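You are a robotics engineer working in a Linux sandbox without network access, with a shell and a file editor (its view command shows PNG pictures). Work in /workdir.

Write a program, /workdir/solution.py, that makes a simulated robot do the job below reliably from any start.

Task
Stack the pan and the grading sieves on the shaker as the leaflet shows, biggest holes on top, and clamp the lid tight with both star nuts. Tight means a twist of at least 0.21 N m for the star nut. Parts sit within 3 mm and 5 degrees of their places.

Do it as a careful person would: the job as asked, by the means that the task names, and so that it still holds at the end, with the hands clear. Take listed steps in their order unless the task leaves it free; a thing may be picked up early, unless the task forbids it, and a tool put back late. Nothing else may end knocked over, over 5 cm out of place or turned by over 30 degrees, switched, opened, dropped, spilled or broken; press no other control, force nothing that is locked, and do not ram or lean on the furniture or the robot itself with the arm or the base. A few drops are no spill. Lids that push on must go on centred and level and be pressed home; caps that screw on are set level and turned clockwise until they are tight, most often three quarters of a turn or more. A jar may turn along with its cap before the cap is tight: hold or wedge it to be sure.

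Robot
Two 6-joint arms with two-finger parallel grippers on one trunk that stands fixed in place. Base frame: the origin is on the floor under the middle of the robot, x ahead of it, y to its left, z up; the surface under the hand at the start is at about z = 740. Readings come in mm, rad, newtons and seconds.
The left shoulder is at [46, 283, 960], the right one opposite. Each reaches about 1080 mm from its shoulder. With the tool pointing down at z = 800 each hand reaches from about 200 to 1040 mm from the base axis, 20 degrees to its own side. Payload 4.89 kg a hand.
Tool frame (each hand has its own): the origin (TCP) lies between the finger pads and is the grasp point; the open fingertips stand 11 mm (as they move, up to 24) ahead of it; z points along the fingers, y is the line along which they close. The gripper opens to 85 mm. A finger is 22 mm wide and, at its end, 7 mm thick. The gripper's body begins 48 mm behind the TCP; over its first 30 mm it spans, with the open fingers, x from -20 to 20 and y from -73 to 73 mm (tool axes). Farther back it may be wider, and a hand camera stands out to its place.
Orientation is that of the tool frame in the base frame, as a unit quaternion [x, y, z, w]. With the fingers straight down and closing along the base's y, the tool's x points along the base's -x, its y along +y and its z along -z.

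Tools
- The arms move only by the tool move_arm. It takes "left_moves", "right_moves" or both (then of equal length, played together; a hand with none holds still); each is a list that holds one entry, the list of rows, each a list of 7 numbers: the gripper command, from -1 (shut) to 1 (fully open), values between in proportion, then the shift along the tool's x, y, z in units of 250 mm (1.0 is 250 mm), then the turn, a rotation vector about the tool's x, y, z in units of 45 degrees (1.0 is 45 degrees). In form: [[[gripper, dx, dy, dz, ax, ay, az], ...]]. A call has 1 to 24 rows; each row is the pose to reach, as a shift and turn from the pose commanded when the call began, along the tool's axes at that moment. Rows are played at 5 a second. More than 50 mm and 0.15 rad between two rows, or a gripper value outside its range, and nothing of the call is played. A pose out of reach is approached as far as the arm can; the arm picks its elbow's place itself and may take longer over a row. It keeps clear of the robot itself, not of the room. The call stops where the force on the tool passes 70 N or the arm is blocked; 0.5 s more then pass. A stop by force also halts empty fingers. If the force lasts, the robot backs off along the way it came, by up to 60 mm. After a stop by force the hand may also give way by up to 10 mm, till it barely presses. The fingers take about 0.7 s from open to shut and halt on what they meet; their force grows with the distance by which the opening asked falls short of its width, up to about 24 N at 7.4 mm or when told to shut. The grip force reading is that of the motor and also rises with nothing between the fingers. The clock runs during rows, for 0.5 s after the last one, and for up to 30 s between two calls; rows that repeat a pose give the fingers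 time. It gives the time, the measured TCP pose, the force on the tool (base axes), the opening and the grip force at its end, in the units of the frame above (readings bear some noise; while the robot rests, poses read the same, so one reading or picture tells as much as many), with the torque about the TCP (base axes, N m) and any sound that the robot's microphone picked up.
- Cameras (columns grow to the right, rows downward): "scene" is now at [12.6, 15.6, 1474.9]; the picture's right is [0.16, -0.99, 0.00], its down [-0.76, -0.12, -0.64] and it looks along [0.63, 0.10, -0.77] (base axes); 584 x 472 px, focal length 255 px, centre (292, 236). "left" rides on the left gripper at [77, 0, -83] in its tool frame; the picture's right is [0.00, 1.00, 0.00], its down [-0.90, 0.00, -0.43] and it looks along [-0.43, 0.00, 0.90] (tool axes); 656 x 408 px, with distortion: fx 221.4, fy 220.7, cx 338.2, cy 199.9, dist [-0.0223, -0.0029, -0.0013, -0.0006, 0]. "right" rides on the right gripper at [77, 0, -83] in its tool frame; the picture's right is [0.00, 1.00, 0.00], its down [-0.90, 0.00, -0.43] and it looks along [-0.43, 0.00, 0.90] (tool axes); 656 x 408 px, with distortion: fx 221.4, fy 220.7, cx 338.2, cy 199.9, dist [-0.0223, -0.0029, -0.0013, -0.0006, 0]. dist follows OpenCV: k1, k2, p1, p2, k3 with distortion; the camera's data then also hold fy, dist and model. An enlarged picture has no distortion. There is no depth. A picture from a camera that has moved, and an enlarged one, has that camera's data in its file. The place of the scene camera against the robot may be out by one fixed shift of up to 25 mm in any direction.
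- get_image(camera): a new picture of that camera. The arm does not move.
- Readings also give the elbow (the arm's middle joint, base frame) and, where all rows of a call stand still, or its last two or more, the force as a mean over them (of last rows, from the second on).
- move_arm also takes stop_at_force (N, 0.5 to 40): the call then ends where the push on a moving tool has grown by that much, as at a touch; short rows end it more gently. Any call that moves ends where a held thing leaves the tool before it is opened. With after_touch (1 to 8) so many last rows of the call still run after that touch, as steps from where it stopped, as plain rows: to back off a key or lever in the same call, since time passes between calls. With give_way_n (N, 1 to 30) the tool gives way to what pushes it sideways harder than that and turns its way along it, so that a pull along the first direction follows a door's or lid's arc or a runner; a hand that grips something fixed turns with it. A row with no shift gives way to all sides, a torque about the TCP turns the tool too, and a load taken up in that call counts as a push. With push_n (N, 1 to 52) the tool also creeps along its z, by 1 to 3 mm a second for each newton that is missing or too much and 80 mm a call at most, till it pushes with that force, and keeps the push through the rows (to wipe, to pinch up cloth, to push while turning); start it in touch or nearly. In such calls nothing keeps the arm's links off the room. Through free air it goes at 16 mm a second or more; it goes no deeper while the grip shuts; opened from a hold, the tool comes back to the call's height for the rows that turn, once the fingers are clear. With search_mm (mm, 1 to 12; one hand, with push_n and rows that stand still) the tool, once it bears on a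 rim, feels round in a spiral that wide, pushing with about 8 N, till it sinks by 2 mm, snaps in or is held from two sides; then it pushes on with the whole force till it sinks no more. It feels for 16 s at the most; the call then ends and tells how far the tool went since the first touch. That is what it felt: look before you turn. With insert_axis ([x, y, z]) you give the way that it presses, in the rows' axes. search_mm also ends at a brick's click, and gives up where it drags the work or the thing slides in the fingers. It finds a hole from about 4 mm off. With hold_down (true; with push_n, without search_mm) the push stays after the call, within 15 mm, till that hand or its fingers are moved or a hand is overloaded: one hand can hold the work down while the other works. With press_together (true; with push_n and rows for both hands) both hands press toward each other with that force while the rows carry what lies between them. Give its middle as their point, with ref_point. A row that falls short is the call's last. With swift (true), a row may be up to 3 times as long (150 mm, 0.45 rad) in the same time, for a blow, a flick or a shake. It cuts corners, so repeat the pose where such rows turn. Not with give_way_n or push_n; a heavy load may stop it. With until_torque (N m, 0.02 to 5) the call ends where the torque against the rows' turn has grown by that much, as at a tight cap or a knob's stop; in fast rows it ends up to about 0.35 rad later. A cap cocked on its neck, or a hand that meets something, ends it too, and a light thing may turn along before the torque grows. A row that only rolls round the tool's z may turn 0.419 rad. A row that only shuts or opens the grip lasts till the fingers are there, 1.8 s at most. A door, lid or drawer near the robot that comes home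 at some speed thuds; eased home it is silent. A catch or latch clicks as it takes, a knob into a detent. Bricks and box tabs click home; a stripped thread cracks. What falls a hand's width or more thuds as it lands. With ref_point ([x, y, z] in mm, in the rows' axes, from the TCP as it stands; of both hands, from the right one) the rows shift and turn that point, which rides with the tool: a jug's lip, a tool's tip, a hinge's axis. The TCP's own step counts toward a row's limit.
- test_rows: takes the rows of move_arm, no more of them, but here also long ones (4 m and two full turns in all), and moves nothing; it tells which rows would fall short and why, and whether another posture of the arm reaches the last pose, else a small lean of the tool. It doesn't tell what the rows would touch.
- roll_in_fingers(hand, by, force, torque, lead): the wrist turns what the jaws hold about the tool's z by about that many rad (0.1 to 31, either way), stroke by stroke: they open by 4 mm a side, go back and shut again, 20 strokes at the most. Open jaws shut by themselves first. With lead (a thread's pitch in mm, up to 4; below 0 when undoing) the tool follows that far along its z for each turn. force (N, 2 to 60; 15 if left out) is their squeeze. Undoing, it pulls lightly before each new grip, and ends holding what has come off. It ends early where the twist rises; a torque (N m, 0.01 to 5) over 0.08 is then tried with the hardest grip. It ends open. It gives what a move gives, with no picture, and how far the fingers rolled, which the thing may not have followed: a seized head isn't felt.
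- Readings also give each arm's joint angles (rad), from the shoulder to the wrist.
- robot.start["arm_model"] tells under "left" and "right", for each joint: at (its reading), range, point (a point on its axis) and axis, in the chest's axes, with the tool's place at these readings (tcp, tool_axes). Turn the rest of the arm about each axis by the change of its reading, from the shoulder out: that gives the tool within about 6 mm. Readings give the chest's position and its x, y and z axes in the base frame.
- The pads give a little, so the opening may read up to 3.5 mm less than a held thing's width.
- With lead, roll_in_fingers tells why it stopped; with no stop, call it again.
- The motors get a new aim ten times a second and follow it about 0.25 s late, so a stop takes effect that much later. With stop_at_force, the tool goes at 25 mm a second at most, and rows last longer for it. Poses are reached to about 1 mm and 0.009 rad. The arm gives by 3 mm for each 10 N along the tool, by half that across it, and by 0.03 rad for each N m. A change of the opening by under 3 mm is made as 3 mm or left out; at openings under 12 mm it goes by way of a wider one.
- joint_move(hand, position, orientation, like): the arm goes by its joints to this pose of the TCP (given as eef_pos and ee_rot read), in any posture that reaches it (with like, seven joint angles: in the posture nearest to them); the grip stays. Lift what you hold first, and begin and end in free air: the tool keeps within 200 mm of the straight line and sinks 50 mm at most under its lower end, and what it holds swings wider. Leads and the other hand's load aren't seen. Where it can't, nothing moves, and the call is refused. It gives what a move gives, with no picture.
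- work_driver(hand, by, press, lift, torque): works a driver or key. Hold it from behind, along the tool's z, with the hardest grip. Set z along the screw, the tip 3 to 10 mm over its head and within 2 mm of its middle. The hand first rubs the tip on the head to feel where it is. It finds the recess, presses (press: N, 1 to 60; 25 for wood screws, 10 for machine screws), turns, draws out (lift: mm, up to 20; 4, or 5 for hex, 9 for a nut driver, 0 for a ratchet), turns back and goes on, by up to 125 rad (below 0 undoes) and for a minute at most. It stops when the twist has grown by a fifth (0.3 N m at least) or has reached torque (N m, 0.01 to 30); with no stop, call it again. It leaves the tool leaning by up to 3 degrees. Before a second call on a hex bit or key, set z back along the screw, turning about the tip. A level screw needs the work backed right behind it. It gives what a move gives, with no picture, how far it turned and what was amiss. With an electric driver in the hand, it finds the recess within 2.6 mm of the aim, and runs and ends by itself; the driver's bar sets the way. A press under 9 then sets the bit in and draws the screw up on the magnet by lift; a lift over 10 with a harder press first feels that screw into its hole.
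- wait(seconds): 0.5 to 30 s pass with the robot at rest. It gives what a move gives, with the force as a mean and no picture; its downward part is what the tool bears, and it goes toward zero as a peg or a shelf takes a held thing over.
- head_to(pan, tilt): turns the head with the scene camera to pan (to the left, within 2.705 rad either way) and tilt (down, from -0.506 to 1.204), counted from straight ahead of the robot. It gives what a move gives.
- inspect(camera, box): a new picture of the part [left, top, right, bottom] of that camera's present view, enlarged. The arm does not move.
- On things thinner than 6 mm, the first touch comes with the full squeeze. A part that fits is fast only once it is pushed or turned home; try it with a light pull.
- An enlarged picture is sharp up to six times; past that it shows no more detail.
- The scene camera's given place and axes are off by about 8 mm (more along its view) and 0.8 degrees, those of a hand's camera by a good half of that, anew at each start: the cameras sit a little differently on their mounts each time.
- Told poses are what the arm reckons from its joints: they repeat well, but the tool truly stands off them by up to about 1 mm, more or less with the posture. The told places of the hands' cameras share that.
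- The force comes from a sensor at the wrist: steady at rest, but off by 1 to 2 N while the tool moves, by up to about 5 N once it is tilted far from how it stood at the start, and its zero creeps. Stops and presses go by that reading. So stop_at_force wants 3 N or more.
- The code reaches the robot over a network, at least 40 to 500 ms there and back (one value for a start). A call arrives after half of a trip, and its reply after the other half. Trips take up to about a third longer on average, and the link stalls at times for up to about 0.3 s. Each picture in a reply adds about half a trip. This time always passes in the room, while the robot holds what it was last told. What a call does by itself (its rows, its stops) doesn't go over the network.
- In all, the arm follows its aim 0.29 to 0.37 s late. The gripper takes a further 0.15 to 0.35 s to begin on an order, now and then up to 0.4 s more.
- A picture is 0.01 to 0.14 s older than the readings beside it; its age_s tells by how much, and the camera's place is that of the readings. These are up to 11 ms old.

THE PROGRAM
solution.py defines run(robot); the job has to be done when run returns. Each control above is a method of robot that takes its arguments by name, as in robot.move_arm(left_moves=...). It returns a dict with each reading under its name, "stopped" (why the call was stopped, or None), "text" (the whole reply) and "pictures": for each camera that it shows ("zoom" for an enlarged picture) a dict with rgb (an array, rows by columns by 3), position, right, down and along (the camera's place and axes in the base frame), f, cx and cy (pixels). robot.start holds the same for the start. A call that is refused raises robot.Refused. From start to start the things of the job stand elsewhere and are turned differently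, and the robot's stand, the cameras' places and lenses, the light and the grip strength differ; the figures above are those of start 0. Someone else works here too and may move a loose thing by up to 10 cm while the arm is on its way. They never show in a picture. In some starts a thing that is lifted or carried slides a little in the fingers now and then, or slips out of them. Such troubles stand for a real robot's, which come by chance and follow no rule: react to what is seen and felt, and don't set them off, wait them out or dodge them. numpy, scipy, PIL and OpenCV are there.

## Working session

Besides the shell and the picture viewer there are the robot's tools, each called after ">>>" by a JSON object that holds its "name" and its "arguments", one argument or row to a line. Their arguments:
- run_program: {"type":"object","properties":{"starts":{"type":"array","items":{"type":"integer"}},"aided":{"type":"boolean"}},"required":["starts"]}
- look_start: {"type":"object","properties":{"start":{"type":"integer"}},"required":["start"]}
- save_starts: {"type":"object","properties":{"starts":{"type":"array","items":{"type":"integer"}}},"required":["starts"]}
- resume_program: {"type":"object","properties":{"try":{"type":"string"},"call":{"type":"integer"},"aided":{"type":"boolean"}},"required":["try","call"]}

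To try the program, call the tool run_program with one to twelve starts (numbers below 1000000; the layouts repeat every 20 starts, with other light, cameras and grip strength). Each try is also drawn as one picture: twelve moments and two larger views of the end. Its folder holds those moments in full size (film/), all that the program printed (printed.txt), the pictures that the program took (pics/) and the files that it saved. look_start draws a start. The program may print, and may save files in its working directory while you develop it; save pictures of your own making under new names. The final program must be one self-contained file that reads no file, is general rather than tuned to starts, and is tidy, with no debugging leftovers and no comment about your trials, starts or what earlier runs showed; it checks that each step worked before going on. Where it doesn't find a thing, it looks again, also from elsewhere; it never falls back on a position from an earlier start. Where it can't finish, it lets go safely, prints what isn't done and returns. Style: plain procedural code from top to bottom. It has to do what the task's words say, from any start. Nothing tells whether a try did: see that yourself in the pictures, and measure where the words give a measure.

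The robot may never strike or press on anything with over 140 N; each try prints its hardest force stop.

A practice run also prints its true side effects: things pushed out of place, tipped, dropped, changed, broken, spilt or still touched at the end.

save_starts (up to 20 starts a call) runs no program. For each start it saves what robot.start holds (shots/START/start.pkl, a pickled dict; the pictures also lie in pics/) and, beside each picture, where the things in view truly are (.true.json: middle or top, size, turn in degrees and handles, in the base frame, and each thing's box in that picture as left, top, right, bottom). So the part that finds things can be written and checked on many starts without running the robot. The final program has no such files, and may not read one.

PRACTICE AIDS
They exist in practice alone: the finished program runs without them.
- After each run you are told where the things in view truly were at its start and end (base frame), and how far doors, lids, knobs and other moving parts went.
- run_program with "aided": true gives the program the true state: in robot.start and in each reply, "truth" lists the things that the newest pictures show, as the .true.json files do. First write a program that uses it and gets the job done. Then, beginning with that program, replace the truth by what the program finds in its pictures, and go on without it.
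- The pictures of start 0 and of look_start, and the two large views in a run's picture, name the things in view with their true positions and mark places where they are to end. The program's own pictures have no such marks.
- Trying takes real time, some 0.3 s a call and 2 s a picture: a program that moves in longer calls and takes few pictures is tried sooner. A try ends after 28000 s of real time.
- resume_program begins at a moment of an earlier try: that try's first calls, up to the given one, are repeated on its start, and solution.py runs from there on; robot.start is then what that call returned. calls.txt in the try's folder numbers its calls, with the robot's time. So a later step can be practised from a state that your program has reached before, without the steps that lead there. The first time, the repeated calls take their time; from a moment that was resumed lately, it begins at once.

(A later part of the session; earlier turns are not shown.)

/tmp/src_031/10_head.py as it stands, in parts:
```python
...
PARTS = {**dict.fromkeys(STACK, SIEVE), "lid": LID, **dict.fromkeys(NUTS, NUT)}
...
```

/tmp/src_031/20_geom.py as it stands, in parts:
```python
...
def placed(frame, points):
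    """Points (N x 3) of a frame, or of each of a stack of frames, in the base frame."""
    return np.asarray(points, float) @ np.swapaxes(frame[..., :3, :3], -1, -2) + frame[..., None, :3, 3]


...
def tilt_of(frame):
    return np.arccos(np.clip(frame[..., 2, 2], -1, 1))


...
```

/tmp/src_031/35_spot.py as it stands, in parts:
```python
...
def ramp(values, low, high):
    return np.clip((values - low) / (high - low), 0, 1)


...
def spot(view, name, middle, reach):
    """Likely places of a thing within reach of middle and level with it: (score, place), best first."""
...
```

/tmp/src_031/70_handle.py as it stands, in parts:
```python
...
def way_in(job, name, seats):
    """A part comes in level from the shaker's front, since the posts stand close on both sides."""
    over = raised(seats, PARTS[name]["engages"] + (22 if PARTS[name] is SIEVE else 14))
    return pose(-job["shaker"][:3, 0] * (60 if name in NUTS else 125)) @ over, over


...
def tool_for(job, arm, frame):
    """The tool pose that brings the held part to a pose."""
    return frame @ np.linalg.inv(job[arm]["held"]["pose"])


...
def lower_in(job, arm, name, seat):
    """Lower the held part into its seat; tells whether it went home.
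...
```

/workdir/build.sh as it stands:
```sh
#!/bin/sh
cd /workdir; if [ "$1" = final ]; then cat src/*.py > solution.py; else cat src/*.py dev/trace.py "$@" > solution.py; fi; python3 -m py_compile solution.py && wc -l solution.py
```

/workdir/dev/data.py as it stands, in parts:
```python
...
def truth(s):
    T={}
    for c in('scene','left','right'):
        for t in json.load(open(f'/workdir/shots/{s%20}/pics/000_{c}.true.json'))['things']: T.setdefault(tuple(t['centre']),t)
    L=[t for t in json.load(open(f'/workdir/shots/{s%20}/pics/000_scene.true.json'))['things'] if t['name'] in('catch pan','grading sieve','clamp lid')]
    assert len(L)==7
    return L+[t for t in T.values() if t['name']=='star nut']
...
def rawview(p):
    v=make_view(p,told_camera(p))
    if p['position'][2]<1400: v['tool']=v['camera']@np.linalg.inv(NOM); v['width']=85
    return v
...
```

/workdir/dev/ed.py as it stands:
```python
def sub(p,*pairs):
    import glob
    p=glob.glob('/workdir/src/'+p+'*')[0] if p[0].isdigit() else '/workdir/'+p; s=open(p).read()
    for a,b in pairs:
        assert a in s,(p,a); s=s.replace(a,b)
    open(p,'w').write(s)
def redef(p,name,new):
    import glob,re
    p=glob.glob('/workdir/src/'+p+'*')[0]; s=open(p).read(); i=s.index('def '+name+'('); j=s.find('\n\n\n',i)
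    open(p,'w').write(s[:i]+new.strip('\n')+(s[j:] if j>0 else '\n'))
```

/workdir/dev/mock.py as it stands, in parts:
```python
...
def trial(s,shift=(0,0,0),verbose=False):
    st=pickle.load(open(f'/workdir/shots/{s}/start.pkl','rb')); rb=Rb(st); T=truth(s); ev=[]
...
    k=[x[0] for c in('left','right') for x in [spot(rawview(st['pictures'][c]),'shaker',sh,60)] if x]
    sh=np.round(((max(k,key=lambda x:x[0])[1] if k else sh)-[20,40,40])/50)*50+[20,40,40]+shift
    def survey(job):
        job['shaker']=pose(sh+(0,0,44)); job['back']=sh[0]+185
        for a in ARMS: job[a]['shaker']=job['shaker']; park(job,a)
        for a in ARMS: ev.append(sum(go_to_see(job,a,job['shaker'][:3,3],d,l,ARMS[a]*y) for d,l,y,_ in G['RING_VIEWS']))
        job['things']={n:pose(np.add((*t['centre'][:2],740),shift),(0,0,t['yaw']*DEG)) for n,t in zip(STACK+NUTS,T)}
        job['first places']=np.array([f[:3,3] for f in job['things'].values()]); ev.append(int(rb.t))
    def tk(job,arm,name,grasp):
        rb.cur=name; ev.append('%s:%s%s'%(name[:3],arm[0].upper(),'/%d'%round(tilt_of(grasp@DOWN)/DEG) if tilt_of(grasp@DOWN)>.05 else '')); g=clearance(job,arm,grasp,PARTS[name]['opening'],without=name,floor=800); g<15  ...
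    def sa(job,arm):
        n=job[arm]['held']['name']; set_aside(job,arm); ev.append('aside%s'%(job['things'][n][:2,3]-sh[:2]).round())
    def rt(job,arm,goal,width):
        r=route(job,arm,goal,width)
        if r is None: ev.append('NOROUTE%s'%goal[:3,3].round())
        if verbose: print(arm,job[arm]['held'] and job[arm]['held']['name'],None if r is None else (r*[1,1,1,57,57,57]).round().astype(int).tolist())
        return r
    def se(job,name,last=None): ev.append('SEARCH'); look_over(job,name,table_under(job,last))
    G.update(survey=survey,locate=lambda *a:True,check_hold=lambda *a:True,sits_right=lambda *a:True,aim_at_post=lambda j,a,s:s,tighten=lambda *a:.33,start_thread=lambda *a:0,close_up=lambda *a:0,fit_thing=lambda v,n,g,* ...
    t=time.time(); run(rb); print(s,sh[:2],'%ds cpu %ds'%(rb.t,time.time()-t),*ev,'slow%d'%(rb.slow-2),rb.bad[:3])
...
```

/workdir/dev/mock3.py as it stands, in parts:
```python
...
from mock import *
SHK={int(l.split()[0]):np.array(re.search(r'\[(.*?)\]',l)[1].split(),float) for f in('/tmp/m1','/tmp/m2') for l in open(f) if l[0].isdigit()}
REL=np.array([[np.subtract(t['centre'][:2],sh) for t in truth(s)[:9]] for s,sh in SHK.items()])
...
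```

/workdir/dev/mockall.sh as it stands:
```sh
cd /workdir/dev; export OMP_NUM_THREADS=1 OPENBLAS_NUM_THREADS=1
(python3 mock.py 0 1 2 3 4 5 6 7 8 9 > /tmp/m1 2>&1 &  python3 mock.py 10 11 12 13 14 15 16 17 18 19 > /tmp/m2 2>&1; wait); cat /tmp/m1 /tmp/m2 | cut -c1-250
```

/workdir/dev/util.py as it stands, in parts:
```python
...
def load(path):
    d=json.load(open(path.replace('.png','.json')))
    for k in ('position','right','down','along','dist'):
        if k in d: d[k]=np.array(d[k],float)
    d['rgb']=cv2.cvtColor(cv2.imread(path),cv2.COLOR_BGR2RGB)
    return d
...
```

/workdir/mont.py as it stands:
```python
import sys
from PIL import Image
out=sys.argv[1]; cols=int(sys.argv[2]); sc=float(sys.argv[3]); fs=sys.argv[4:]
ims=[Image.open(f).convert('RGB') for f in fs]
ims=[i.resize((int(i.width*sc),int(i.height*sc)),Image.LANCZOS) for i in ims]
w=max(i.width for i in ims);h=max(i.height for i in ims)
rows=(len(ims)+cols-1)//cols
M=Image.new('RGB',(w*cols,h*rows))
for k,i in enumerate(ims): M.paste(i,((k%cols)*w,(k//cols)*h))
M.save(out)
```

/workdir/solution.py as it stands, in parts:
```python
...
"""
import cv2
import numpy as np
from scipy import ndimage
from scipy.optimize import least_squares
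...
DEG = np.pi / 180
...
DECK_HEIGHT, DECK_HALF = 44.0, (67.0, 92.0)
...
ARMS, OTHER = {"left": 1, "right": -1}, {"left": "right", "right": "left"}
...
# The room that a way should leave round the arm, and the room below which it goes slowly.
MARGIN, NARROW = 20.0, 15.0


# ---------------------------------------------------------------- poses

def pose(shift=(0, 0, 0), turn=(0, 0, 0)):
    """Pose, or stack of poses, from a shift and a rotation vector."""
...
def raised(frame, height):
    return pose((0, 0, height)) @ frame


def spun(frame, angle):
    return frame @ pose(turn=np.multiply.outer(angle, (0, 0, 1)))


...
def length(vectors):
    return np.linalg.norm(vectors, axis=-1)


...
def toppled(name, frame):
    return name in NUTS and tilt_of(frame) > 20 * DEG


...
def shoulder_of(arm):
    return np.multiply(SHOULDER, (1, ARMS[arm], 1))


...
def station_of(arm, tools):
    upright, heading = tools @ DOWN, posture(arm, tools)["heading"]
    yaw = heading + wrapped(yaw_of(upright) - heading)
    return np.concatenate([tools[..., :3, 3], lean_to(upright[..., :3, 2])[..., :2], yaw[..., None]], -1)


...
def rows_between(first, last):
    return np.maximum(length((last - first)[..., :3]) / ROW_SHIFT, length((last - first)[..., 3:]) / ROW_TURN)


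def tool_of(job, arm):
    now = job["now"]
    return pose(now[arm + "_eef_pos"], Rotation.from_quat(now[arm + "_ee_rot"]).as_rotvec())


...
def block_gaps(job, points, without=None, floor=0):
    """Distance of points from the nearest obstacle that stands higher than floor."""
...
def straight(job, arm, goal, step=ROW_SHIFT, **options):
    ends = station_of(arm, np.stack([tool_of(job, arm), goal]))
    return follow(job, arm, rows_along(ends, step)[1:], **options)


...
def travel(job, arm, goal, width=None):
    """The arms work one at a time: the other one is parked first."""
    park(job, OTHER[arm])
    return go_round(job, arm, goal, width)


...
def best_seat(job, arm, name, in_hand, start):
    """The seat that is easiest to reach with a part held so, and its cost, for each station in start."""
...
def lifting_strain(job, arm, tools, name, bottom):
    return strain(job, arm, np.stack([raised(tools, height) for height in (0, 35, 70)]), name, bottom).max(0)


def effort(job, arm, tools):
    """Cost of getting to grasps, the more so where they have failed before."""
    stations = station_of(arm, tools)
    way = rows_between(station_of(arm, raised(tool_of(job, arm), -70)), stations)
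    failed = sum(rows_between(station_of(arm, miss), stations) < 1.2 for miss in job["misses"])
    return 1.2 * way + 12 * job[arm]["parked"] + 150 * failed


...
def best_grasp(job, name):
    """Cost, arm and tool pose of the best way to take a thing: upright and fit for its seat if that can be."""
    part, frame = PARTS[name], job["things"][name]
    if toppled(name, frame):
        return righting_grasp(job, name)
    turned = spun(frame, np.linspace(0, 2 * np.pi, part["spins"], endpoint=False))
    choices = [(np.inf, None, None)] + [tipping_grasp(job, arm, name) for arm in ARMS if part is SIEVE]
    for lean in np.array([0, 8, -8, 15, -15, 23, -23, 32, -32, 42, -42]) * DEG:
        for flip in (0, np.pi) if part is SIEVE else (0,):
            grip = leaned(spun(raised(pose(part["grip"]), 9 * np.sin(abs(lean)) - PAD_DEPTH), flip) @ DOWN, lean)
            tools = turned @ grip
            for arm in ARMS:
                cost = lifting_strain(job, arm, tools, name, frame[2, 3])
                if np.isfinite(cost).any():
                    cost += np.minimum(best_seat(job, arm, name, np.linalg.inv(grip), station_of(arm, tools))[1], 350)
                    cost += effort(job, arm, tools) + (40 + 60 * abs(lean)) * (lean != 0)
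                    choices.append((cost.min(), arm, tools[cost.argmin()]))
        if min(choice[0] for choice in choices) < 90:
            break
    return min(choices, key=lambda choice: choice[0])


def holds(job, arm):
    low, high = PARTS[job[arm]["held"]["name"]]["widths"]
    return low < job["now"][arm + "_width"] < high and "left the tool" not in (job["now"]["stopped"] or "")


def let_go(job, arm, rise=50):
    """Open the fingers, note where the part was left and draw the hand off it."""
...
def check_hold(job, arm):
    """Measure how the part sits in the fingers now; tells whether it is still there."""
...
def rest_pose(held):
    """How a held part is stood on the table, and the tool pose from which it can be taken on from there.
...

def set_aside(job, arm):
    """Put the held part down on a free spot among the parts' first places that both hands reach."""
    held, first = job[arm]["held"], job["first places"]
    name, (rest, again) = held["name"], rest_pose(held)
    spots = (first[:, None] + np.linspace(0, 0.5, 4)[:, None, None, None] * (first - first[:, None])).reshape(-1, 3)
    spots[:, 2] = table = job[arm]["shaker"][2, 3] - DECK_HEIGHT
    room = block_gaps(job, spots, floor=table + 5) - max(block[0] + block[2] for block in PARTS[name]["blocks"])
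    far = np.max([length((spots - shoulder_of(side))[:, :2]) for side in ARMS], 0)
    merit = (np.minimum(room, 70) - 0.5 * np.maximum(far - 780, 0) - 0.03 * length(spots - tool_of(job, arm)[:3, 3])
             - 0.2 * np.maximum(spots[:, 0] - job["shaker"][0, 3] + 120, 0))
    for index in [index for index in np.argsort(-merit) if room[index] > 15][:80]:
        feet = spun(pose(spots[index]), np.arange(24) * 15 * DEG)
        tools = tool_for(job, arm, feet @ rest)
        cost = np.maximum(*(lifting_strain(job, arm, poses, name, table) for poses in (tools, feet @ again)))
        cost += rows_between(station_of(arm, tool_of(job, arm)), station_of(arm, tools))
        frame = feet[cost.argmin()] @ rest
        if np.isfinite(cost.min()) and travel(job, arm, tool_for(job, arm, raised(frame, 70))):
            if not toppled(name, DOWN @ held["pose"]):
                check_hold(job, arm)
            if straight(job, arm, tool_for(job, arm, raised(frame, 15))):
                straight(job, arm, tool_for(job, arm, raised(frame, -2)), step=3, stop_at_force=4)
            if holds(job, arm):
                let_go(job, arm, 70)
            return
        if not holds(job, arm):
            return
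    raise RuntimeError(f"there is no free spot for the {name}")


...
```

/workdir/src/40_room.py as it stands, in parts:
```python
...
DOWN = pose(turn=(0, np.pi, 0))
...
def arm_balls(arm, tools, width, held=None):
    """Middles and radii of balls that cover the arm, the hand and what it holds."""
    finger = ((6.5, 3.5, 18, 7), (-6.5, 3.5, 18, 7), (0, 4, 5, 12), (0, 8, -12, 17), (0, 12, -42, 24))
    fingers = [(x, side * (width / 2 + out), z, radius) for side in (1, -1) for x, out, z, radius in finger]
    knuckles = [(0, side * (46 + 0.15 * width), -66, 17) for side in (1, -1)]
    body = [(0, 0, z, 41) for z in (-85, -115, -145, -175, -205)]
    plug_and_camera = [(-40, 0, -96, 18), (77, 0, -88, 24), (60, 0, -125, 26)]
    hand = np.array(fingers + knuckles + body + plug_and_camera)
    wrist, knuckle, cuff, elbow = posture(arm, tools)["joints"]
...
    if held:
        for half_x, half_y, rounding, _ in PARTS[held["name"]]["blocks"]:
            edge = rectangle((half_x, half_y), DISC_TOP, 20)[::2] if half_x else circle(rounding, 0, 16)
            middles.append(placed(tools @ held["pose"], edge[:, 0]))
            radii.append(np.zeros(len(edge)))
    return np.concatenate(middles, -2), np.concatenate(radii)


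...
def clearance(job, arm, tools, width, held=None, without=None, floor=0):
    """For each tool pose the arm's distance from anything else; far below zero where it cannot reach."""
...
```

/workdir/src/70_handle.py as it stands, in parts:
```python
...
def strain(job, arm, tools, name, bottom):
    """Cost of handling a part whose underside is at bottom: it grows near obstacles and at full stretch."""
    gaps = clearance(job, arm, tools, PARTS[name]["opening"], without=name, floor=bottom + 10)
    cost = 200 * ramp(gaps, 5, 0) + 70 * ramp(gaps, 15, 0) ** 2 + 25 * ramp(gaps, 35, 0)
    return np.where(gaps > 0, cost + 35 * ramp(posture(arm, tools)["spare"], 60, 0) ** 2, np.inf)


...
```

```bash
cd /workdir/dev && python3 - <<'E'
from ed import *
sub('40',('''    links = [wrist + share * (knuckle - wrist) for share in (0, 0.4, 0.8, 1.2)]
    links += [knuckle + share * (cuff - knuckle) for share in (0.3, 0.6, 0.9, 1.2)]
    links += [cuff + share * (elbow - cuff) for share in np.linspace(0.1, 1, 9)]
    middles = [placed(tools, hand[:, :3]), np.stack(links, -2)]
    radii = [hand[:, 3], np.full(len(links), 45)]
''','''    links = [(wrist + share * (knuckle - wrist), 50) for share in (0, 0.4, 0.8, 1.25)]
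    links += [(knuckle + share * (cuff - knuckle), 62) for share in (0.35, 0.65, 0.95, 1.25)]
    links += [(cuff + share * (elbow - cuff), 62) for share in np.linspace(0.1, 1, 9)]
    middles = [placed(tools, hand[:, :3]), np.stack([middle for middle, _ in links], -2)]
    radii = [hand[:, 3], [radius for _, radius in links]]
'''))
sub('dev/mock.py',("if tilt_of(grasp@DOWN)>.05 else '')); return","if tilt_of(grasp@DOWN)>.05 else '')); g=clearance(job,arm,grasp,PARTS[name]['opening'],without=name,floor=800); g<15 and ev.append('(%d)'%g); return"),
("    sh=np.mean([spot(rawview(st['pictures'][c]),'shaker',(720,40,740),200)[0][1] for c in('scene',)],0)","    sh=np.array([720,90,740.]) if s==11 else spot(rawview(st['pictures']['scene']),'shaker',(720,40,740),200)[0][1]"))
sub('dev/mockall.sh',('10 12','10 11 12'))
E
cd .. && ./build.sh final && sh dev/mockall.sh | sed 's/cpu .s//; s/pan:R //' | cut -c1-230
```

```text
1545 solution.py
0 [670.  90.] 462s  6 6 51 blu:L gre:L yel:L red:R bla:R lid:L fir:R sec:R (5) slow0 []
1 [720. 140.] 476s  6 6 51 sec:L/8 aside[-193.  -34.] pan:L blu:L gre:L yel:L red:R bla:R lid:L fir:L (7) sec:L slow0 []
2 [770.  40.] 453s  6 6 51 blu:L gre:R yel:R red:R bla:R lid:L fir:L sec:L slow0 []
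3 [820.  40.] 498s  6 6 51 blu:R/32 gre:R yel:L red:R bla:L lid:L fir:R sec:R aside[-189. -125.] sec:L slow0 []
4 [670.  90.] 482s  6 6 51 sec:L/15 aside[-177.  174.] blu:L gre:L yel:L red:R bla:R lid:L fir:L sec:L slow0 []
5 [670.  40.] 461s  6 6 52 blu:L gre:L yel:L red:R bla:R lid:L fir:R sec:R (13) slow0 []
6 [670. -60.] 456s  6 6 51 blu:R gre:R yel:L red:R bla:R lid:L fir:R sec:R slow0 []
7 [670.  40.] 491s  6 6 52 fir:R/8 (14) aside[-206.  103.] blu:L gre:L yel:L red:R bla:R lid:L fir:L sec:R slow0 []
8 [670.  90.] 484s  6 6 51 blu:L gre:R yel:L red:R bla:R lid:L fir:L/8 (7) sec:R/8 slow2 []
9 [770. 140.] 500s  6 6 51 blu:L (5) gre:L yel:L red:R bla:R lid:L fir:R sec:R aside[-144. -228.] sec:L slow0 []
10 [770.  90.] 475s  6 6 51 blu:R gre:R yel:L red:R bla:R lid:L fir:R sec:L slow0 []
Traceback (most recent call last):
  File "/workdir/dev/mock.py", line 44, in <module>
    for s in (map(int,sys.argv[1:]) if sys.argv[1:] else range(20)): trial(s,verbose=len(sys.argv)==2)
                                                                     ~~~~~^^^^^^^^^^^^^^^^^^^^^^^^^^^^
  File "/workdir/dev/mock.py", line 42, in trial
    t=time.time(); run(rb); print(s,sh[:2],'%ds cpu %ds'%(rb.t,time.time()-t),*ev,'slow%d'%(rb.slow-2),rb.bad[:3])
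                   ~~~^^^^
  File "/workdir/src/90_run.py", line 34, in run
    clamp(job)
    ~~~~~^^^^^
  File "/workdir/src/80_nuts.py", line 135, in clamp
    arm = arms[name] = put_on_post(job, name)
                       ~~~~~~~~~~~^^^^^^^^^^^
  File "/workdir/src/80_nuts.py", line 122, in put_on_post
    arm, seat = bring_in(job, name)
                ~~~~~~~~^^^^^^^^^^^
  File "/workdir/src/70_handle.py", line 299, in bring_in
    arm = pick(job, name)
  File "/workdir/src/70_handle.py", line 138, in pick
    search(job, name)
    ~~~~~~^^^^^^^^^^^
  File "/workdir/dev/mock.py", line 40, in se
    def se(job,name,last=None): ev.append('SEARCH'); look_over(job,name,table_under(job,last))
                                                                        ~~~~~~~~~~~^^^^^^^^^^
  File "/workdir/src/60_look.py", line 144, in table_under
    return np.array([place[0], place[1], job["shaker"][2, 3] - DECK_HEIGHT])
                     ~~~~~^^^
TypeError: 'NoneType' object is not subscriptable
```

```bash
cd /workdir/dev && python3 - <<'E'
from ed import *
sub('40',("plug_and_camera = [(-40, 0, -96, 18), (77","plug_and_camera = [(-40, 0, -96, 18), (-40, 0, -114, 18), (77"))
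sub('dev/mock.py',("T=truth(s); ev=[]\n","""T=truth(s); ev=[]
    if s==11: T=[{'centre':c[:2],'yaw':c[2]} for c in ((608,-300,0),(525,100,0),(538,-62,0),(457,365,0),(799,-163,0),(886,147,0),(773,465,75),(865,12,149),(646,-154,175))]
    import os
    if os.environ.get('SWAP'): T=T[:7]+[T[8],T[7]]
"""))
sub('dev/mock3.py',("if l[0].isdigit()}","if l[0].isdigit() and l[:3]!='11 '}"))
E
cd .. && ./build.sh final && SWAP=1 sh dev/mockall.sh | sed 's/cpu .s//; s/pan:.*lid:. //' | cut -c1-200; sh dev/mockall.sh | tail -9| sed 's/cpu .s//; s/pan:R //' | cut -c1-200; cd dev;  export OMP_NUM_THREADS=1 OPENBLAS_NUM_THREADS=1; (timeout 400 python3 mock3.py 0 80 > /tmp/r1 2>&1 & timeout 400 python3 mock3.py 80 160 > /tmp/r2 2>&1; wait); cat /tmp/r1 /tmp/r2 | grep -c " ok"; cat /tmp/r1 /tmp/r2 | grep -v " ok" | sed 's/SEARCH //g' | python3 -c "
import sys,re
for l in sys.stdin: print(l[:24], re.findall(r'RuntimeError\(.*?\)|reach.{40}',l)[:1], l.count('NOROUTE')//2, l[l.rfind('[[' ):].strip())"
```

```text
1545 solution.py
0 [670.  90.] 463s  6 6 51 fir:R (12) sec:R slow0 []
1 [720. 140.] 476s  6 6 51 fir:L/8 aside[-193.  -34.] fir:L sec:L (7) slow0 []
2 [770.  40.] 453s  6 6 51 fir:L sec:L slow0 []
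3 [820.  40.] 499s  6 6 51 fir:R sec:R aside[-160.  -79.] sec:L slow0 []
4 [670.  90.] 482s  6 6 51 fir:L/15 aside[-177.  174.] fir:L sec:L slow0 []
5 [670.  40.] 462s  6 6 52 fir:R sec:R slow0 []
6 [670. -60.] 456s  6 6 51 fir:R sec:R slow0 []
7 [670.  40.] 480s  6 6 52 sec:R/8 (14) aside[-206.  103.] fir:R sec:R slow0 []
8 [670.  90.] 471s  6 6 51 fir:R (5) sec:R/8 (14) slow0 []
9 [770. 140.] 499s  6 6 51 fir:R sec:R aside[-127. -170.] sec:L slow0 []
10 [770.  90.] 453s  6 6 51 fir:L sec:L/8 (0) slow0 []
11 [720.  90.] 489s  6 6 52 fir:R sec:R/15 aside[-138. -169.] sec:L slow0 []
12 [670.  40.] 453s  6 6 52 fir:R sec:R slow0 []
13 [770. -10.] 491s  6 6 50 fir:L sec:L/32 (14) aside[-155.    4.] sec:R slow0 []
14 [770.  90.] 480s  6 6 51 fir:R sec:L/8 (4) slow0 []
15 [670. -10.] 460s  6 6 52 fir:R sec:R slow0 []
16 [620. -60.] 460s  6 6 51 fir:R (14) sec:R slow0 []
17 [620.  40.] 460s  6 6 52 fir:R sec:R (7) slow1 []
18 [720.  90.] 471s  6 6 52 fir:L sec:R slow0 []
19 [620.  40.] 454s  6 6 52 fir:R sec:R slow0 []
11 [720.  90.] 469s  6 6 52 blu:R gre:R yel:R red:R bla:L lid:L fir:R (5) sec:L/8 (6) slow0 []
12 [670.  40.] 453s  6 6 52 blu:R gre:R yel:R red:R bla:R lid:L fir:R sec:R slow0 []
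13 [770. -10.] 490s  6 6 50 blu:L gre:L yel:L red:R bla:R lid:L fir:L/32 (14) aside[-173.   57.] fir:L sec:R slow0 []
14 [770.  90.] 472s  6 6 51 blu:L gre:L yel:L red:R/15 bla:R lid:L fir:L/8 (4) sec:R slow0 []
15 [670. -10.] 472s  6 6 52 blu:R gre:R yel:L red:R bla:R lid:L fir:L sec:R slow0 []
16 [620. -60.] 456s  6 6 51 blu:L gre:L yel:L red:R bla:R lid:L fir:R sec:R/8 (13) slow0 []
17 [620.  40.] 460s  6 6 52 blu:L gre:L yel:L red:R bla:R lid:L fir:R (12) sec:R (14) slow0 []
18 [720.  90.] 476s  6 6 52 blu:L gre:L yel:L red:R bla:R lid:L fir:R sec:L slow0 []
19 [620.  40.] 466s  6 6 52 blu:L gre:L yel:L red:L bla:L lid:L fir:L sec:R slow0 []
158
79 BAD 2 [770.  40.] 256 ["RuntimeError('no hand can take the first nut where it lies')"] 0 [[-69, -349], [-140, -3], [-189, -128], [-150, 348], [195, -276], [-165, 189], [41, 266], [104, -55], [-23, -193]]
104 BAD 14 [770.  90.] 5 ["RuntimeError('the second nut does not go onto its post')"] 0 [[-63, -262], [195, -58], [144, -222], [-181, 468], [37, -391], [-55, 171], [87, 524], [66, -192], [18, -249]]
```

```bash
cd /workdir/dev && python3 - <<'E'
from ed import *
sub('70',("200 * ramp(gaps, 5, 0)","500 * ramp(gaps, 6, 0)"))
sub('dev/mock.py',("    def se(job,name","""    def li(job,arm,name,seat):
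        g=clearance(job,arm,tool_for(job,arm,np.stack([*np.linspace(*way_in(job,name,seat),8),seat])),PARTS[name]['opening'],without=name,floor=seat[2,3]+10).min(); g<12 and ev.append('seat%d'%g); return lower_in(job,arm,name,seat)
    def se(job,name"""),("take=tk,","take=tk,lower_in=li,"))
E
cd .. && ./build.sh final && SWAP=1 sh dev/mockall.sh | grep "(\|seat\|Stop\|NOR" | sed 's/cpu .s//; s/pan:R //' | cut -c1-200; echo; sh dev/mockall.sh | grep "(\|seat\|Stop\|NOR"| sed 's/cpu .s//; s/pan:R //' | cut -c1-200; grep "^104" /tmp/r2 | cut -c1-400
```

```text
1545 solution.py
0 [670.  90.] 463s  6 6 51 blu:L gre:L yel:L red:R bla:R lid:L fir:R (12) sec:R slow0 []
1 [720. 140.] 476s  6 6 51 fir:L/8 aside[-193.  -34.] pan:L blu:L gre:L yel:L red:R bla:R lid:L fir:L sec:L (7) slow0 []
7 [670.  40.] 480s  6 6 52 sec:R/8 (14) aside[-206.  103.] blu:L gre:L yel:L red:R bla:R lid:L fir:R sec:R slow0 []
8 [670.  90.] 471s  6 6 51 blu:L gre:R yel:L red:R bla:R lid:L fir:R (5) sec:R/8 (14) slow0 []
13 [770. -10.] 491s  6 6 50 blu:L gre:L yel:L red:R bla:R lid:L fir:L sec:L/32 (14) aside[-155.    4.] sec:R slow0 []
14 [770.  90.] 501s  6 6 51 sec:L/8 (12) aside[-122. -217.] pan:L blu:L gre:L yel:L red:R/15 bla:R lid:L fir:R sec:L slow0 []
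16 [620. -60.] 460s  6 6 51 blu:L gre:L yel:L red:R bla:R lid:L fir:R (14) sec:R slow0 []
17 [620.  40.] 460s  6 6 52 blu:L gre:L yel:L red:R bla:R lid:L fir:R sec:R (7) slow1 []

1 [720. 140.] 476s  6 6 51 sec:L/8 aside[-193.  -34.] pan:L blu:L gre:L yel:L red:R bla:R lid:L fir:L (7) sec:L slow0 []
5 [670.  40.] 461s  6 6 52 blu:L gre:L yel:L red:R bla:R lid:L fir:R sec:R (13) slow0 []
7 [670.  40.] 491s  6 6 52 fir:R/8 (14) aside[-206.  103.] blu:L gre:L yel:L red:R bla:R lid:L fir:L sec:R slow0 []
8 [670.  90.] 484s  6 6 51 blu:L gre:R yel:L red:R bla:R lid:L fir:L/8 (7) sec:R/8 slow2 []
11 [720.  90.] 469s  6 6 52 blu:R gre:R yel:R red:R bla:L lid:L fir:R/8 sec:L/8 (6) slow0 []
13 [770. -10.] 490s  6 6 50 blu:L gre:L yel:L red:R bla:R lid:L fir:L/32 (14) aside[-173.   57.] fir:L sec:R slow0 []
14 [770.  90.] 505s  6 6 51 fir:L/8 (12) aside[-122. -217.] pan:L blu:L gre:L yel:L red:R/15 bla:R lid:L fir:L sec:R aside[-144. -179.] sec:L slow0 []
16 [620. -60.] 456s  6 6 51 blu:L gre:L yel:L red:R bla:R lid:L fir:R sec:R/8 (13) slow0 []
17 [620.  40.] 460s  6 6 52 blu:L gre:L yel:L red:R bla:R lid:L fir:R (12) sec:R (14) slow0 []
104 BAD 14 [770.  90.] 574s cpu 7s 6 6 51 pan:R blu:R/32 gre:R yel:L red:R bla:L lid:L fir:R sec:R aside[ -62. -190.] sec:R aside[ -62. -190.] sec:R aside[ -62. -190.] sec:R aside[ -62. -190.] sec:R aside[ -62. -190.] sec:R aside[ -62. -190.] sec:R aside[ -62. -190.] sec:R aside[ -62. -190.] sec:R aside[ -62. -190.] sec:R aside[ -62. -190.] sec:R aside[ -62. -190.] sec:R aside[ -62. -190.] sec:R a
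```

```bash
cd /workdir/dev && python3 - <<'E'
from ed import *
sub('10',('"""\nimport cv2\n','"""\nfrom itertools import chain\n\nimport cv2\n'),
("MARGIN, NARROW = 20.0, 15.0\n","MARGIN, NARROW = 20.0, 15.0\n\n# The cost of a grasp after which the part has to be put down and taken anew.\nREGRASP_COST = 350.0\n"))
sub('70',("""                    cost += np.minimum(best_seat(job, arm, name, np.linalg.inv(grip), station_of(arm, tools))[1], 350)
                    cost += effort(job, arm, tools) + (40""","""                    seating = best_seat(job, arm, name, np.linalg.inv(grip), station_of(arm, tools))[1]
                    cost += np.minimum(seating, REGRASP_COST)
                    cost += effort(job, arm, tools) + (40"""))
redef('70','set_aside','''
def free_spots(job, arm, name):
    """Free spots among the parts' first places, beginning with those from which a hand gets the part to its seat."""
    first, table = job["first places"], job[arm]["shaker"][2, 3] - DECK_HEIGHT
    spots = first[:, None] + np.linspace(0, 0.5, 4)[:, None, None, None] * (first - first[:, None])
    spots = np.unique(spots.reshape(-1, 3).round() * (1, 1, 0), axis=0) + (0, 0, table)
    room = block_gaps(job, spots, floor=table + 5) - max(block[0] + block[2] for block in PARTS[name]["blocks"])
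    far = np.max([length((spots - shoulder_of(side))[:, :2]) for side in ARMS], 0)
    merit = (np.minimum(room, 70) - 0.5 * np.maximum(far - 780, 0) - 0.03 * length(spots - tool_of(job, arm)[:3, 3])
             - 0.2 * np.maximum(spots[:, 0] - job["shaker"][0, 3] + 120, 0))
    free = [pose(spots[index]) for index in np.argsort(-merit) if room[index] > 15][:70]
    handy = (foot for foot in free
             if best_grasp(dict(job, things={**job["things"], name: foot}), name)[0] < REGRASP_COST / 2)
    return chain(handy, free)


def set_aside(job, arm):
    """Put the held part down on a free spot of the table."""
    held = job[arm]["held"]
    name, (rest, again) = held["name"], rest_pose(held)
    for foot in free_spots(job, arm, name):
        feet = spun(foot, np.arange(24) * 15 * DEG)
        tools = tool_for(job, arm, feet @ rest)
        cost = np.maximum(*(lifting_strain(job, arm, poses, name, foot[2, 3]) for poses in (tools, feet @ again)))
        cost += rows_between(station_of(arm, tool_of(job, arm)), station_of(arm, tools))
        frame = feet[cost.argmin()] @ rest
        if np.isfinite(cost.min()) and travel(job, arm, tool_for(job, arm, raised(frame, 70))):
            if not toppled(name, DOWN @ held["pose"]):
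                check_hold(job, arm)
            if straight(job, arm, tool_for(job, arm, raised(frame, 15))):
                straight(job, arm, tool_for(job, arm, raised(frame, -2)), step=3, stop_at_force=4)
            if holds(job, arm):
                let_go(job, arm, 70)
            return
        if not holds(job, arm):
            return
    raise RuntimeError(f"there is no free spot for the {name}")
''')
E
cd .. && ./build.sh final && awk 'length>120' solution.py; (SWAP=1 sh dev/mockall.sh; sh dev/mockall.sh) | grep "aside\|Stop\|NOR\|Error" | sed 's/pan:.*lid:. //' | cut -c1-160;  cd dev;  export OMP_NUM_THREADS=1 OPENBLAS_NUM_THREADS=1; (timeout 450 python3 mock3.py 80 200 > /tmp/r1 2>&1 & timeout 450 python3 mock3.py 200 320 > /tmp/r2 2>&1; wait); cat /tmp/r1 /tmp/r2 | grep -c " ok"; cat /tmp/r1 /tmp/r2 | grep -v " ok" | sed 's/SEARCH //g' | python3 -c "
import sys,re
for l in sys.stdin: print(l[:24], re.findall(r'RuntimeError\(.*?\)|reach.{40}',l)[:1], l.count('NOROUTE')//2, l[l.rfind('[[' ):].strip()[-30:])"
```

```text
1560 solution.py
1 [720. 140.] 476s cpu 3s 6 6 51 fir:L/8 aside[-193.  -34.] fir:L sec:L (7) slow0 []
3 [820.  40.] 499s cpu 2s 6 6 51 fir:R sec:R aside[-160.  -79.] sec:L slow0 []
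4 [670.  90.] 482s cpu 2s 6 6 51 fir:L/15 aside[-178.  174.] fir:L sec:L slow0 []
7 [670.  40.] 481s cpu 2s 6 6 52 sec:R/8 (14) aside[-197.  130.] fir:R sec:R slow0 []
9 [770. 140.] 498s cpu 2s 6 6 51 fir:R sec:R aside[-127. -170.] sec:L slow0 []
10 [770.  90.] 482s cpu 2s 6 6 51 fir:L sec:R aside[-146. -175.] sec:L slow0 []
11 [720.  90.] 489s cpu 2s 6 6 52 fir:R sec:R/15 aside[-138. -169.] sec:L slow0 []
13 [770. -10.] 492s cpu 2s 6 6 50 fir:L sec:L/32 (14) aside[-155.    4.] sec:R slow0 []
14 [770.  90.] 501s cpu 3s 6 6 51 sec:L/8 (12) aside[-122. -217.] fir:R sec:L slow0 []
1 [720. 140.] 476s cpu 3s 6 6 51 sec:L/8 aside[-193.  -34.] fir:L (7) sec:L slow0 []
3 [820.  40.] 498s cpu 2s 6 6 51 fir:R sec:R aside[-189. -125.] sec:L slow0 []
4 [670.  90.] 482s cpu 2s 6 6 51 sec:L/15 aside[-178.  174.] fir:L sec:L slow0 []
7 [670.  40.] 491s cpu 2s 6 6 52 fir:R/8 (14) aside[-197.  130.] fir:L sec:R slow0 []
9 [770. 140.] 499s cpu 2s 6 6 51 fir:R sec:R aside[-144. -228.] sec:L slow0 []
13 [770. -10.] 489s cpu 2s 6 6 50 fir:L/32 (14) aside[-173.   57.] fir:L sec:R slow0 []
14 [770.  90.] 505s cpu 3s 6 6 51 fir:L/8 (12) aside[-122. -217.] fir:L sec:R aside[-144. -179.] sec:L slow0 []
239
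267 BAD 10 [770.  90.] 3 ["RuntimeError('no hand can take the second nut where it lies')"] 0  461], [-211, -49], [96, -64]]
```

```bash
cd /workdir && cat dev/mock2.py | head -30; cat > dev/slipcount.py <<'E'
"""Lifts per try from the call list: each pick is preceded by a whole picture and a close-up."""
import sys,glob,json,os
for d in sorted(glob.glob(f'/workdir/runs/{sys.argv[1]}_*')):
    o=[]
    for f in sorted(glob.glob(d+'/pics/*.json'),key=lambda f:int(os.path.basename(f).split('_')[0])):
        n,c=os.path.basename(f)[:-5].split('_')
        if c in('left','right') and int(n)>42:
            p=json.load(open(f))['position']; o.append('%s%s(%d,%d,%d)'%(n,c[0],*p))
    print(d[-7:],len(o),*(o if len(sys.argv)>2 and d[-2:] in sys.argv[2:] else []))
E
python3 dev/slipcount.py 031 72
```

```text
"""Planning only: righting a nut from many places."""
from mock import *
import mock
rng=np.random.default_rng(int(sys.argv[1]))
for k in range(16):
    s=int(rng.integers(20)); s+=s==11; st=pickle.load(open(f'/workdir/shots/{s}/start.pkl','rb')); rb=Rb(st); T=truth(s); ev=[]; rb.cur=NUTS[0]
    sh=spot(rawview(st['pictures']['scene']),'shaker',(720,40,740),200)[0][1]
    job=new_job(rb); job['shaker']=pose(sh+(0,0,44))
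    for a in ARMS: job[a]['shaker']=job['shaker']; park(job,a)
    job['first places']=np.array([(*t['centre'][:2],740) for t in T]); job['things']={n:seats_of(job,'left',n)[0] for n in STACK}; job['done']=list(STACK)
    while True:
        p=rng.normal(size=2)*(130,190)+(-50,0)
        if block_gaps(job,sh+(*p,10),floor=745)>16: break
    tilt=rng.choice([90,180]); job['things'][NUTS[0]]=resting(pose(sh+(*p,0),(0,0,rng.uniform(0,7))),tilt*DEG,.3)
    def tk(job,arm,name,grasp): ev.append('%s t%d/%d'%(arm[0].upper(),round(tilt_of(job['things'][name])/DEG),round(tilt_of(grasp@DOWN)/DEG))); return take(job,arm,name,grasp)
    def sa(job,arm): set_aside(job,arm); ev.append('>%s'%(job['things'][NUTS[0]][:2,3]-sh[:2]).astype(int))
    def se(job,name,last=None): raise RuntimeError('search')
    G.update(locate=lambda *a:True,check_hold=lambda *a:True,aim_at_post=lambda j,a,s:s,take=tk,set_aside=sa,search=se)
    t=time.time()
    try: put_on_post(job,NUTS[0])
    except RuntimeError as e: ev.append(e)
    print(s,p.astype(int),'%ds cpu%d'%(rb.t,time.time()-t),*ev[:12],rb.bad[:1])
start64 12
start65 9
start66 15
start67 11
start68 16
start69 10
start70 11
start71 12
start72 15 045r(713,106,1136) 048r(715,-275,924) 071r(733,-55,925) 092r(440,97,925) 126r(615,-38,996) 147r(624,-35,976) 163r(660,-259,925) 200r(540,-334,924) 218r(436,-23,924) 237r(525,286,924) 255r(431,-207,925) 273r(530,147,924) 295l(636,320,928) 329r(729,-282,916) 376r(580,-65,916)
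start73 11
start74 11
start75 11
```

```bash
cd /workdir/runs/031_start72/pics && F=$(ls *.png | awk -F_ '$1>=88 && $1<=150'); for f in $F; do echo -n "${f%.png} $(python3 -c "import json;d=json.load(open('${f%.png}.json'));print(d['position'])"); "; done; python3 /workdir/mont.py /tmp/a.png 5 0.42 $F; cd /workdir/dev; (python3 mock2.py 1 > /tmp/r1 & python3 mock2.py 2 > /tmp/r2; wait); echo; cat /tmp/r1 /tmp/r2 | cut -c1-150
```

```text
089_zoom [603.0, 99.7, 973.9]; 092_right [440.2, 97.5, 925.3]; 093_zoom [440.2, 97.5, 925.3]; 100_zoom [495.8, 116.0, 982.8]; 102_zoom [621.5, 115.3, 984.9]; 106_zoom [622.3, 116.1, 963.6]; 113_zoom [429.5, 78.3, 923.5]; 121_zoom [593.7, -17.5, 1084.7]; 123_zoom [673.2, -22.3, 1095.6]; 126_right [615.8, -38.9, 996.8]; 127_zoom [615.8, -38.9, 996.7]; 135_zoom [553.0, -353.7, 924.7]; 142_zoom [521.9, -72.0, 996.4]; 145_zoom [672.3, -22.1, 1067.8]; 147_right [624.2, -35.6, 976.6]; 148_zoom [624.2, -35.6, 976.6]; 
9 [-219  172] 71s cpu0 L t180/45 >[-154  -19] L t90/45 >[-155  -32] L t0/0 []
5 [  21 -139] 71s cpu0 R t180/45 >[-129 -180] R t90/45 >[-123 -192] R t0/0 []
2 [ -88 -148] 67s cpu0 R t90/23 >[-178 -153] R t90/45 >[-178 -139] R t0/0 []
0 [-85 245] 70s cpu0 L t180/45 >[-180  159] L t90/45 >[-215  141] L t0/0 []
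14 [-295  -33] 71s cpu0 L t180/45 >[-189  -42] L t90/45 >[-183  -14] L t0/0 []
14 [-21 402] 49s cpu0 L t90/45 >[-158   28] L t0/0 []
9 [-264   31] 70s cpu0 L t180/45 >[-155  -46] L t90/45 >[-155  -33] L t0/0 []
15 [-138  -13] 71s cpu0 R t180/45 >[-155  -96] R t90/45 >[-151 -109] R t0/0 []
12 [-115  112] 71s cpu0 L t180/45 >[-151  128] L t90/45 >[-148  141] L t0/0 []
15 [-156  139] 70s cpu0 L t180/45 >[-144  137] L t90/45 >[-138  149] L t0/0 []
9 [-189  173] 48s cpu0 L t90/45 >[-155  -33] L t0/0 []
6 [-90  10] 70s cpu0 R t90/45 >[-162   33] R t90/45 >[-166   20] R t0/0 []
5 [-193   37] 71s cpu0 L t180/45 >[-213   41] L t90/45 >[-213   54] L t0/0 []
13 [  48 -313] 71s cpu0 R t180/45 >[-171 -145] R t90/45 >[-182 -139] R t0/0 []
0 [ -88 -154] 48s cpu0 R t90/45 >[-140 -146] R t0/0 []
17 [-242  -20] 49s cpu0 L t90/45 >[-155  -60] L t0/0 []
16 [-117  -78] 69s cpu0 R t90/11 >[-161 -101] R t90/45 >[-161  -88] R t0/0 []
6 [ 98 -61] 92s cpu1 R t180/23 >[-168  -29] R t180/45 >[-164  -29] R t90/45 >[-168  -16] R t0/0 []
12 [-121  185] 49s cpu0 L t90/45 >[-150  176] L t0/0 []
14 [-152   86] 49s cpu0 L t90/45 >[-158   27] L t0/0 []
18 [-128   24] 72s cpu0 L t180/45 >[-161   -7] L t90/45 >[-158    6] L t0/0 []
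6 [   3 -192] 48s cpu0 R t90/45 >[-172 -126] R t0/0 []
4 [-262 -328] 48s cpu0 R t90/45 >[-149 -207] R t0/0 []
19 [-33 204] 49s cpu0 L t90/45 >[-193  185] L t0/0 []
12 [  62 -214] 71s cpu0 R t180/45 >[-106 -187] R t90/45 >[-120 -183] R t0/0 []
9 [-190 -107] 70s cpu0 L t180/45 >[-148 -169] L t90/45 >[-148 -155] L t0/0 []
15 [ 122 -355] 71s cpu0 R t180/45 >[-103 -183] R t90/45 >[-151 -183] R t0/0 []
10 [-234   29] 71s cpu0 L t180/45 >[-217   26] L t90/45 >[-220   39] L t0/0 []
8 [ 79 451] 48s cpu0 L t90/36 >[-162   60] L t9/9 []
15 [-150  123] 48s cpu0 L t90/45 >[-138  149] L t0/0 []
15 [-287  -19] 71s cpu0 R t180/45 >[-155  -96] R t90/45 >[-151 -109] R t0/0 []
7 [-248 -462] 49s cpu0 R t90/45 >[-148 -254] R t0/0 []
```

View /tmp/a.png

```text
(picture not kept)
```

```bash
cd /workdir && ./build.sh final && rm -rf /tmp/src_034 && cp -r src /tmp/src_034 && cp solution.py /tmp/solution_034.py
```

```text
1560 solution.py
```

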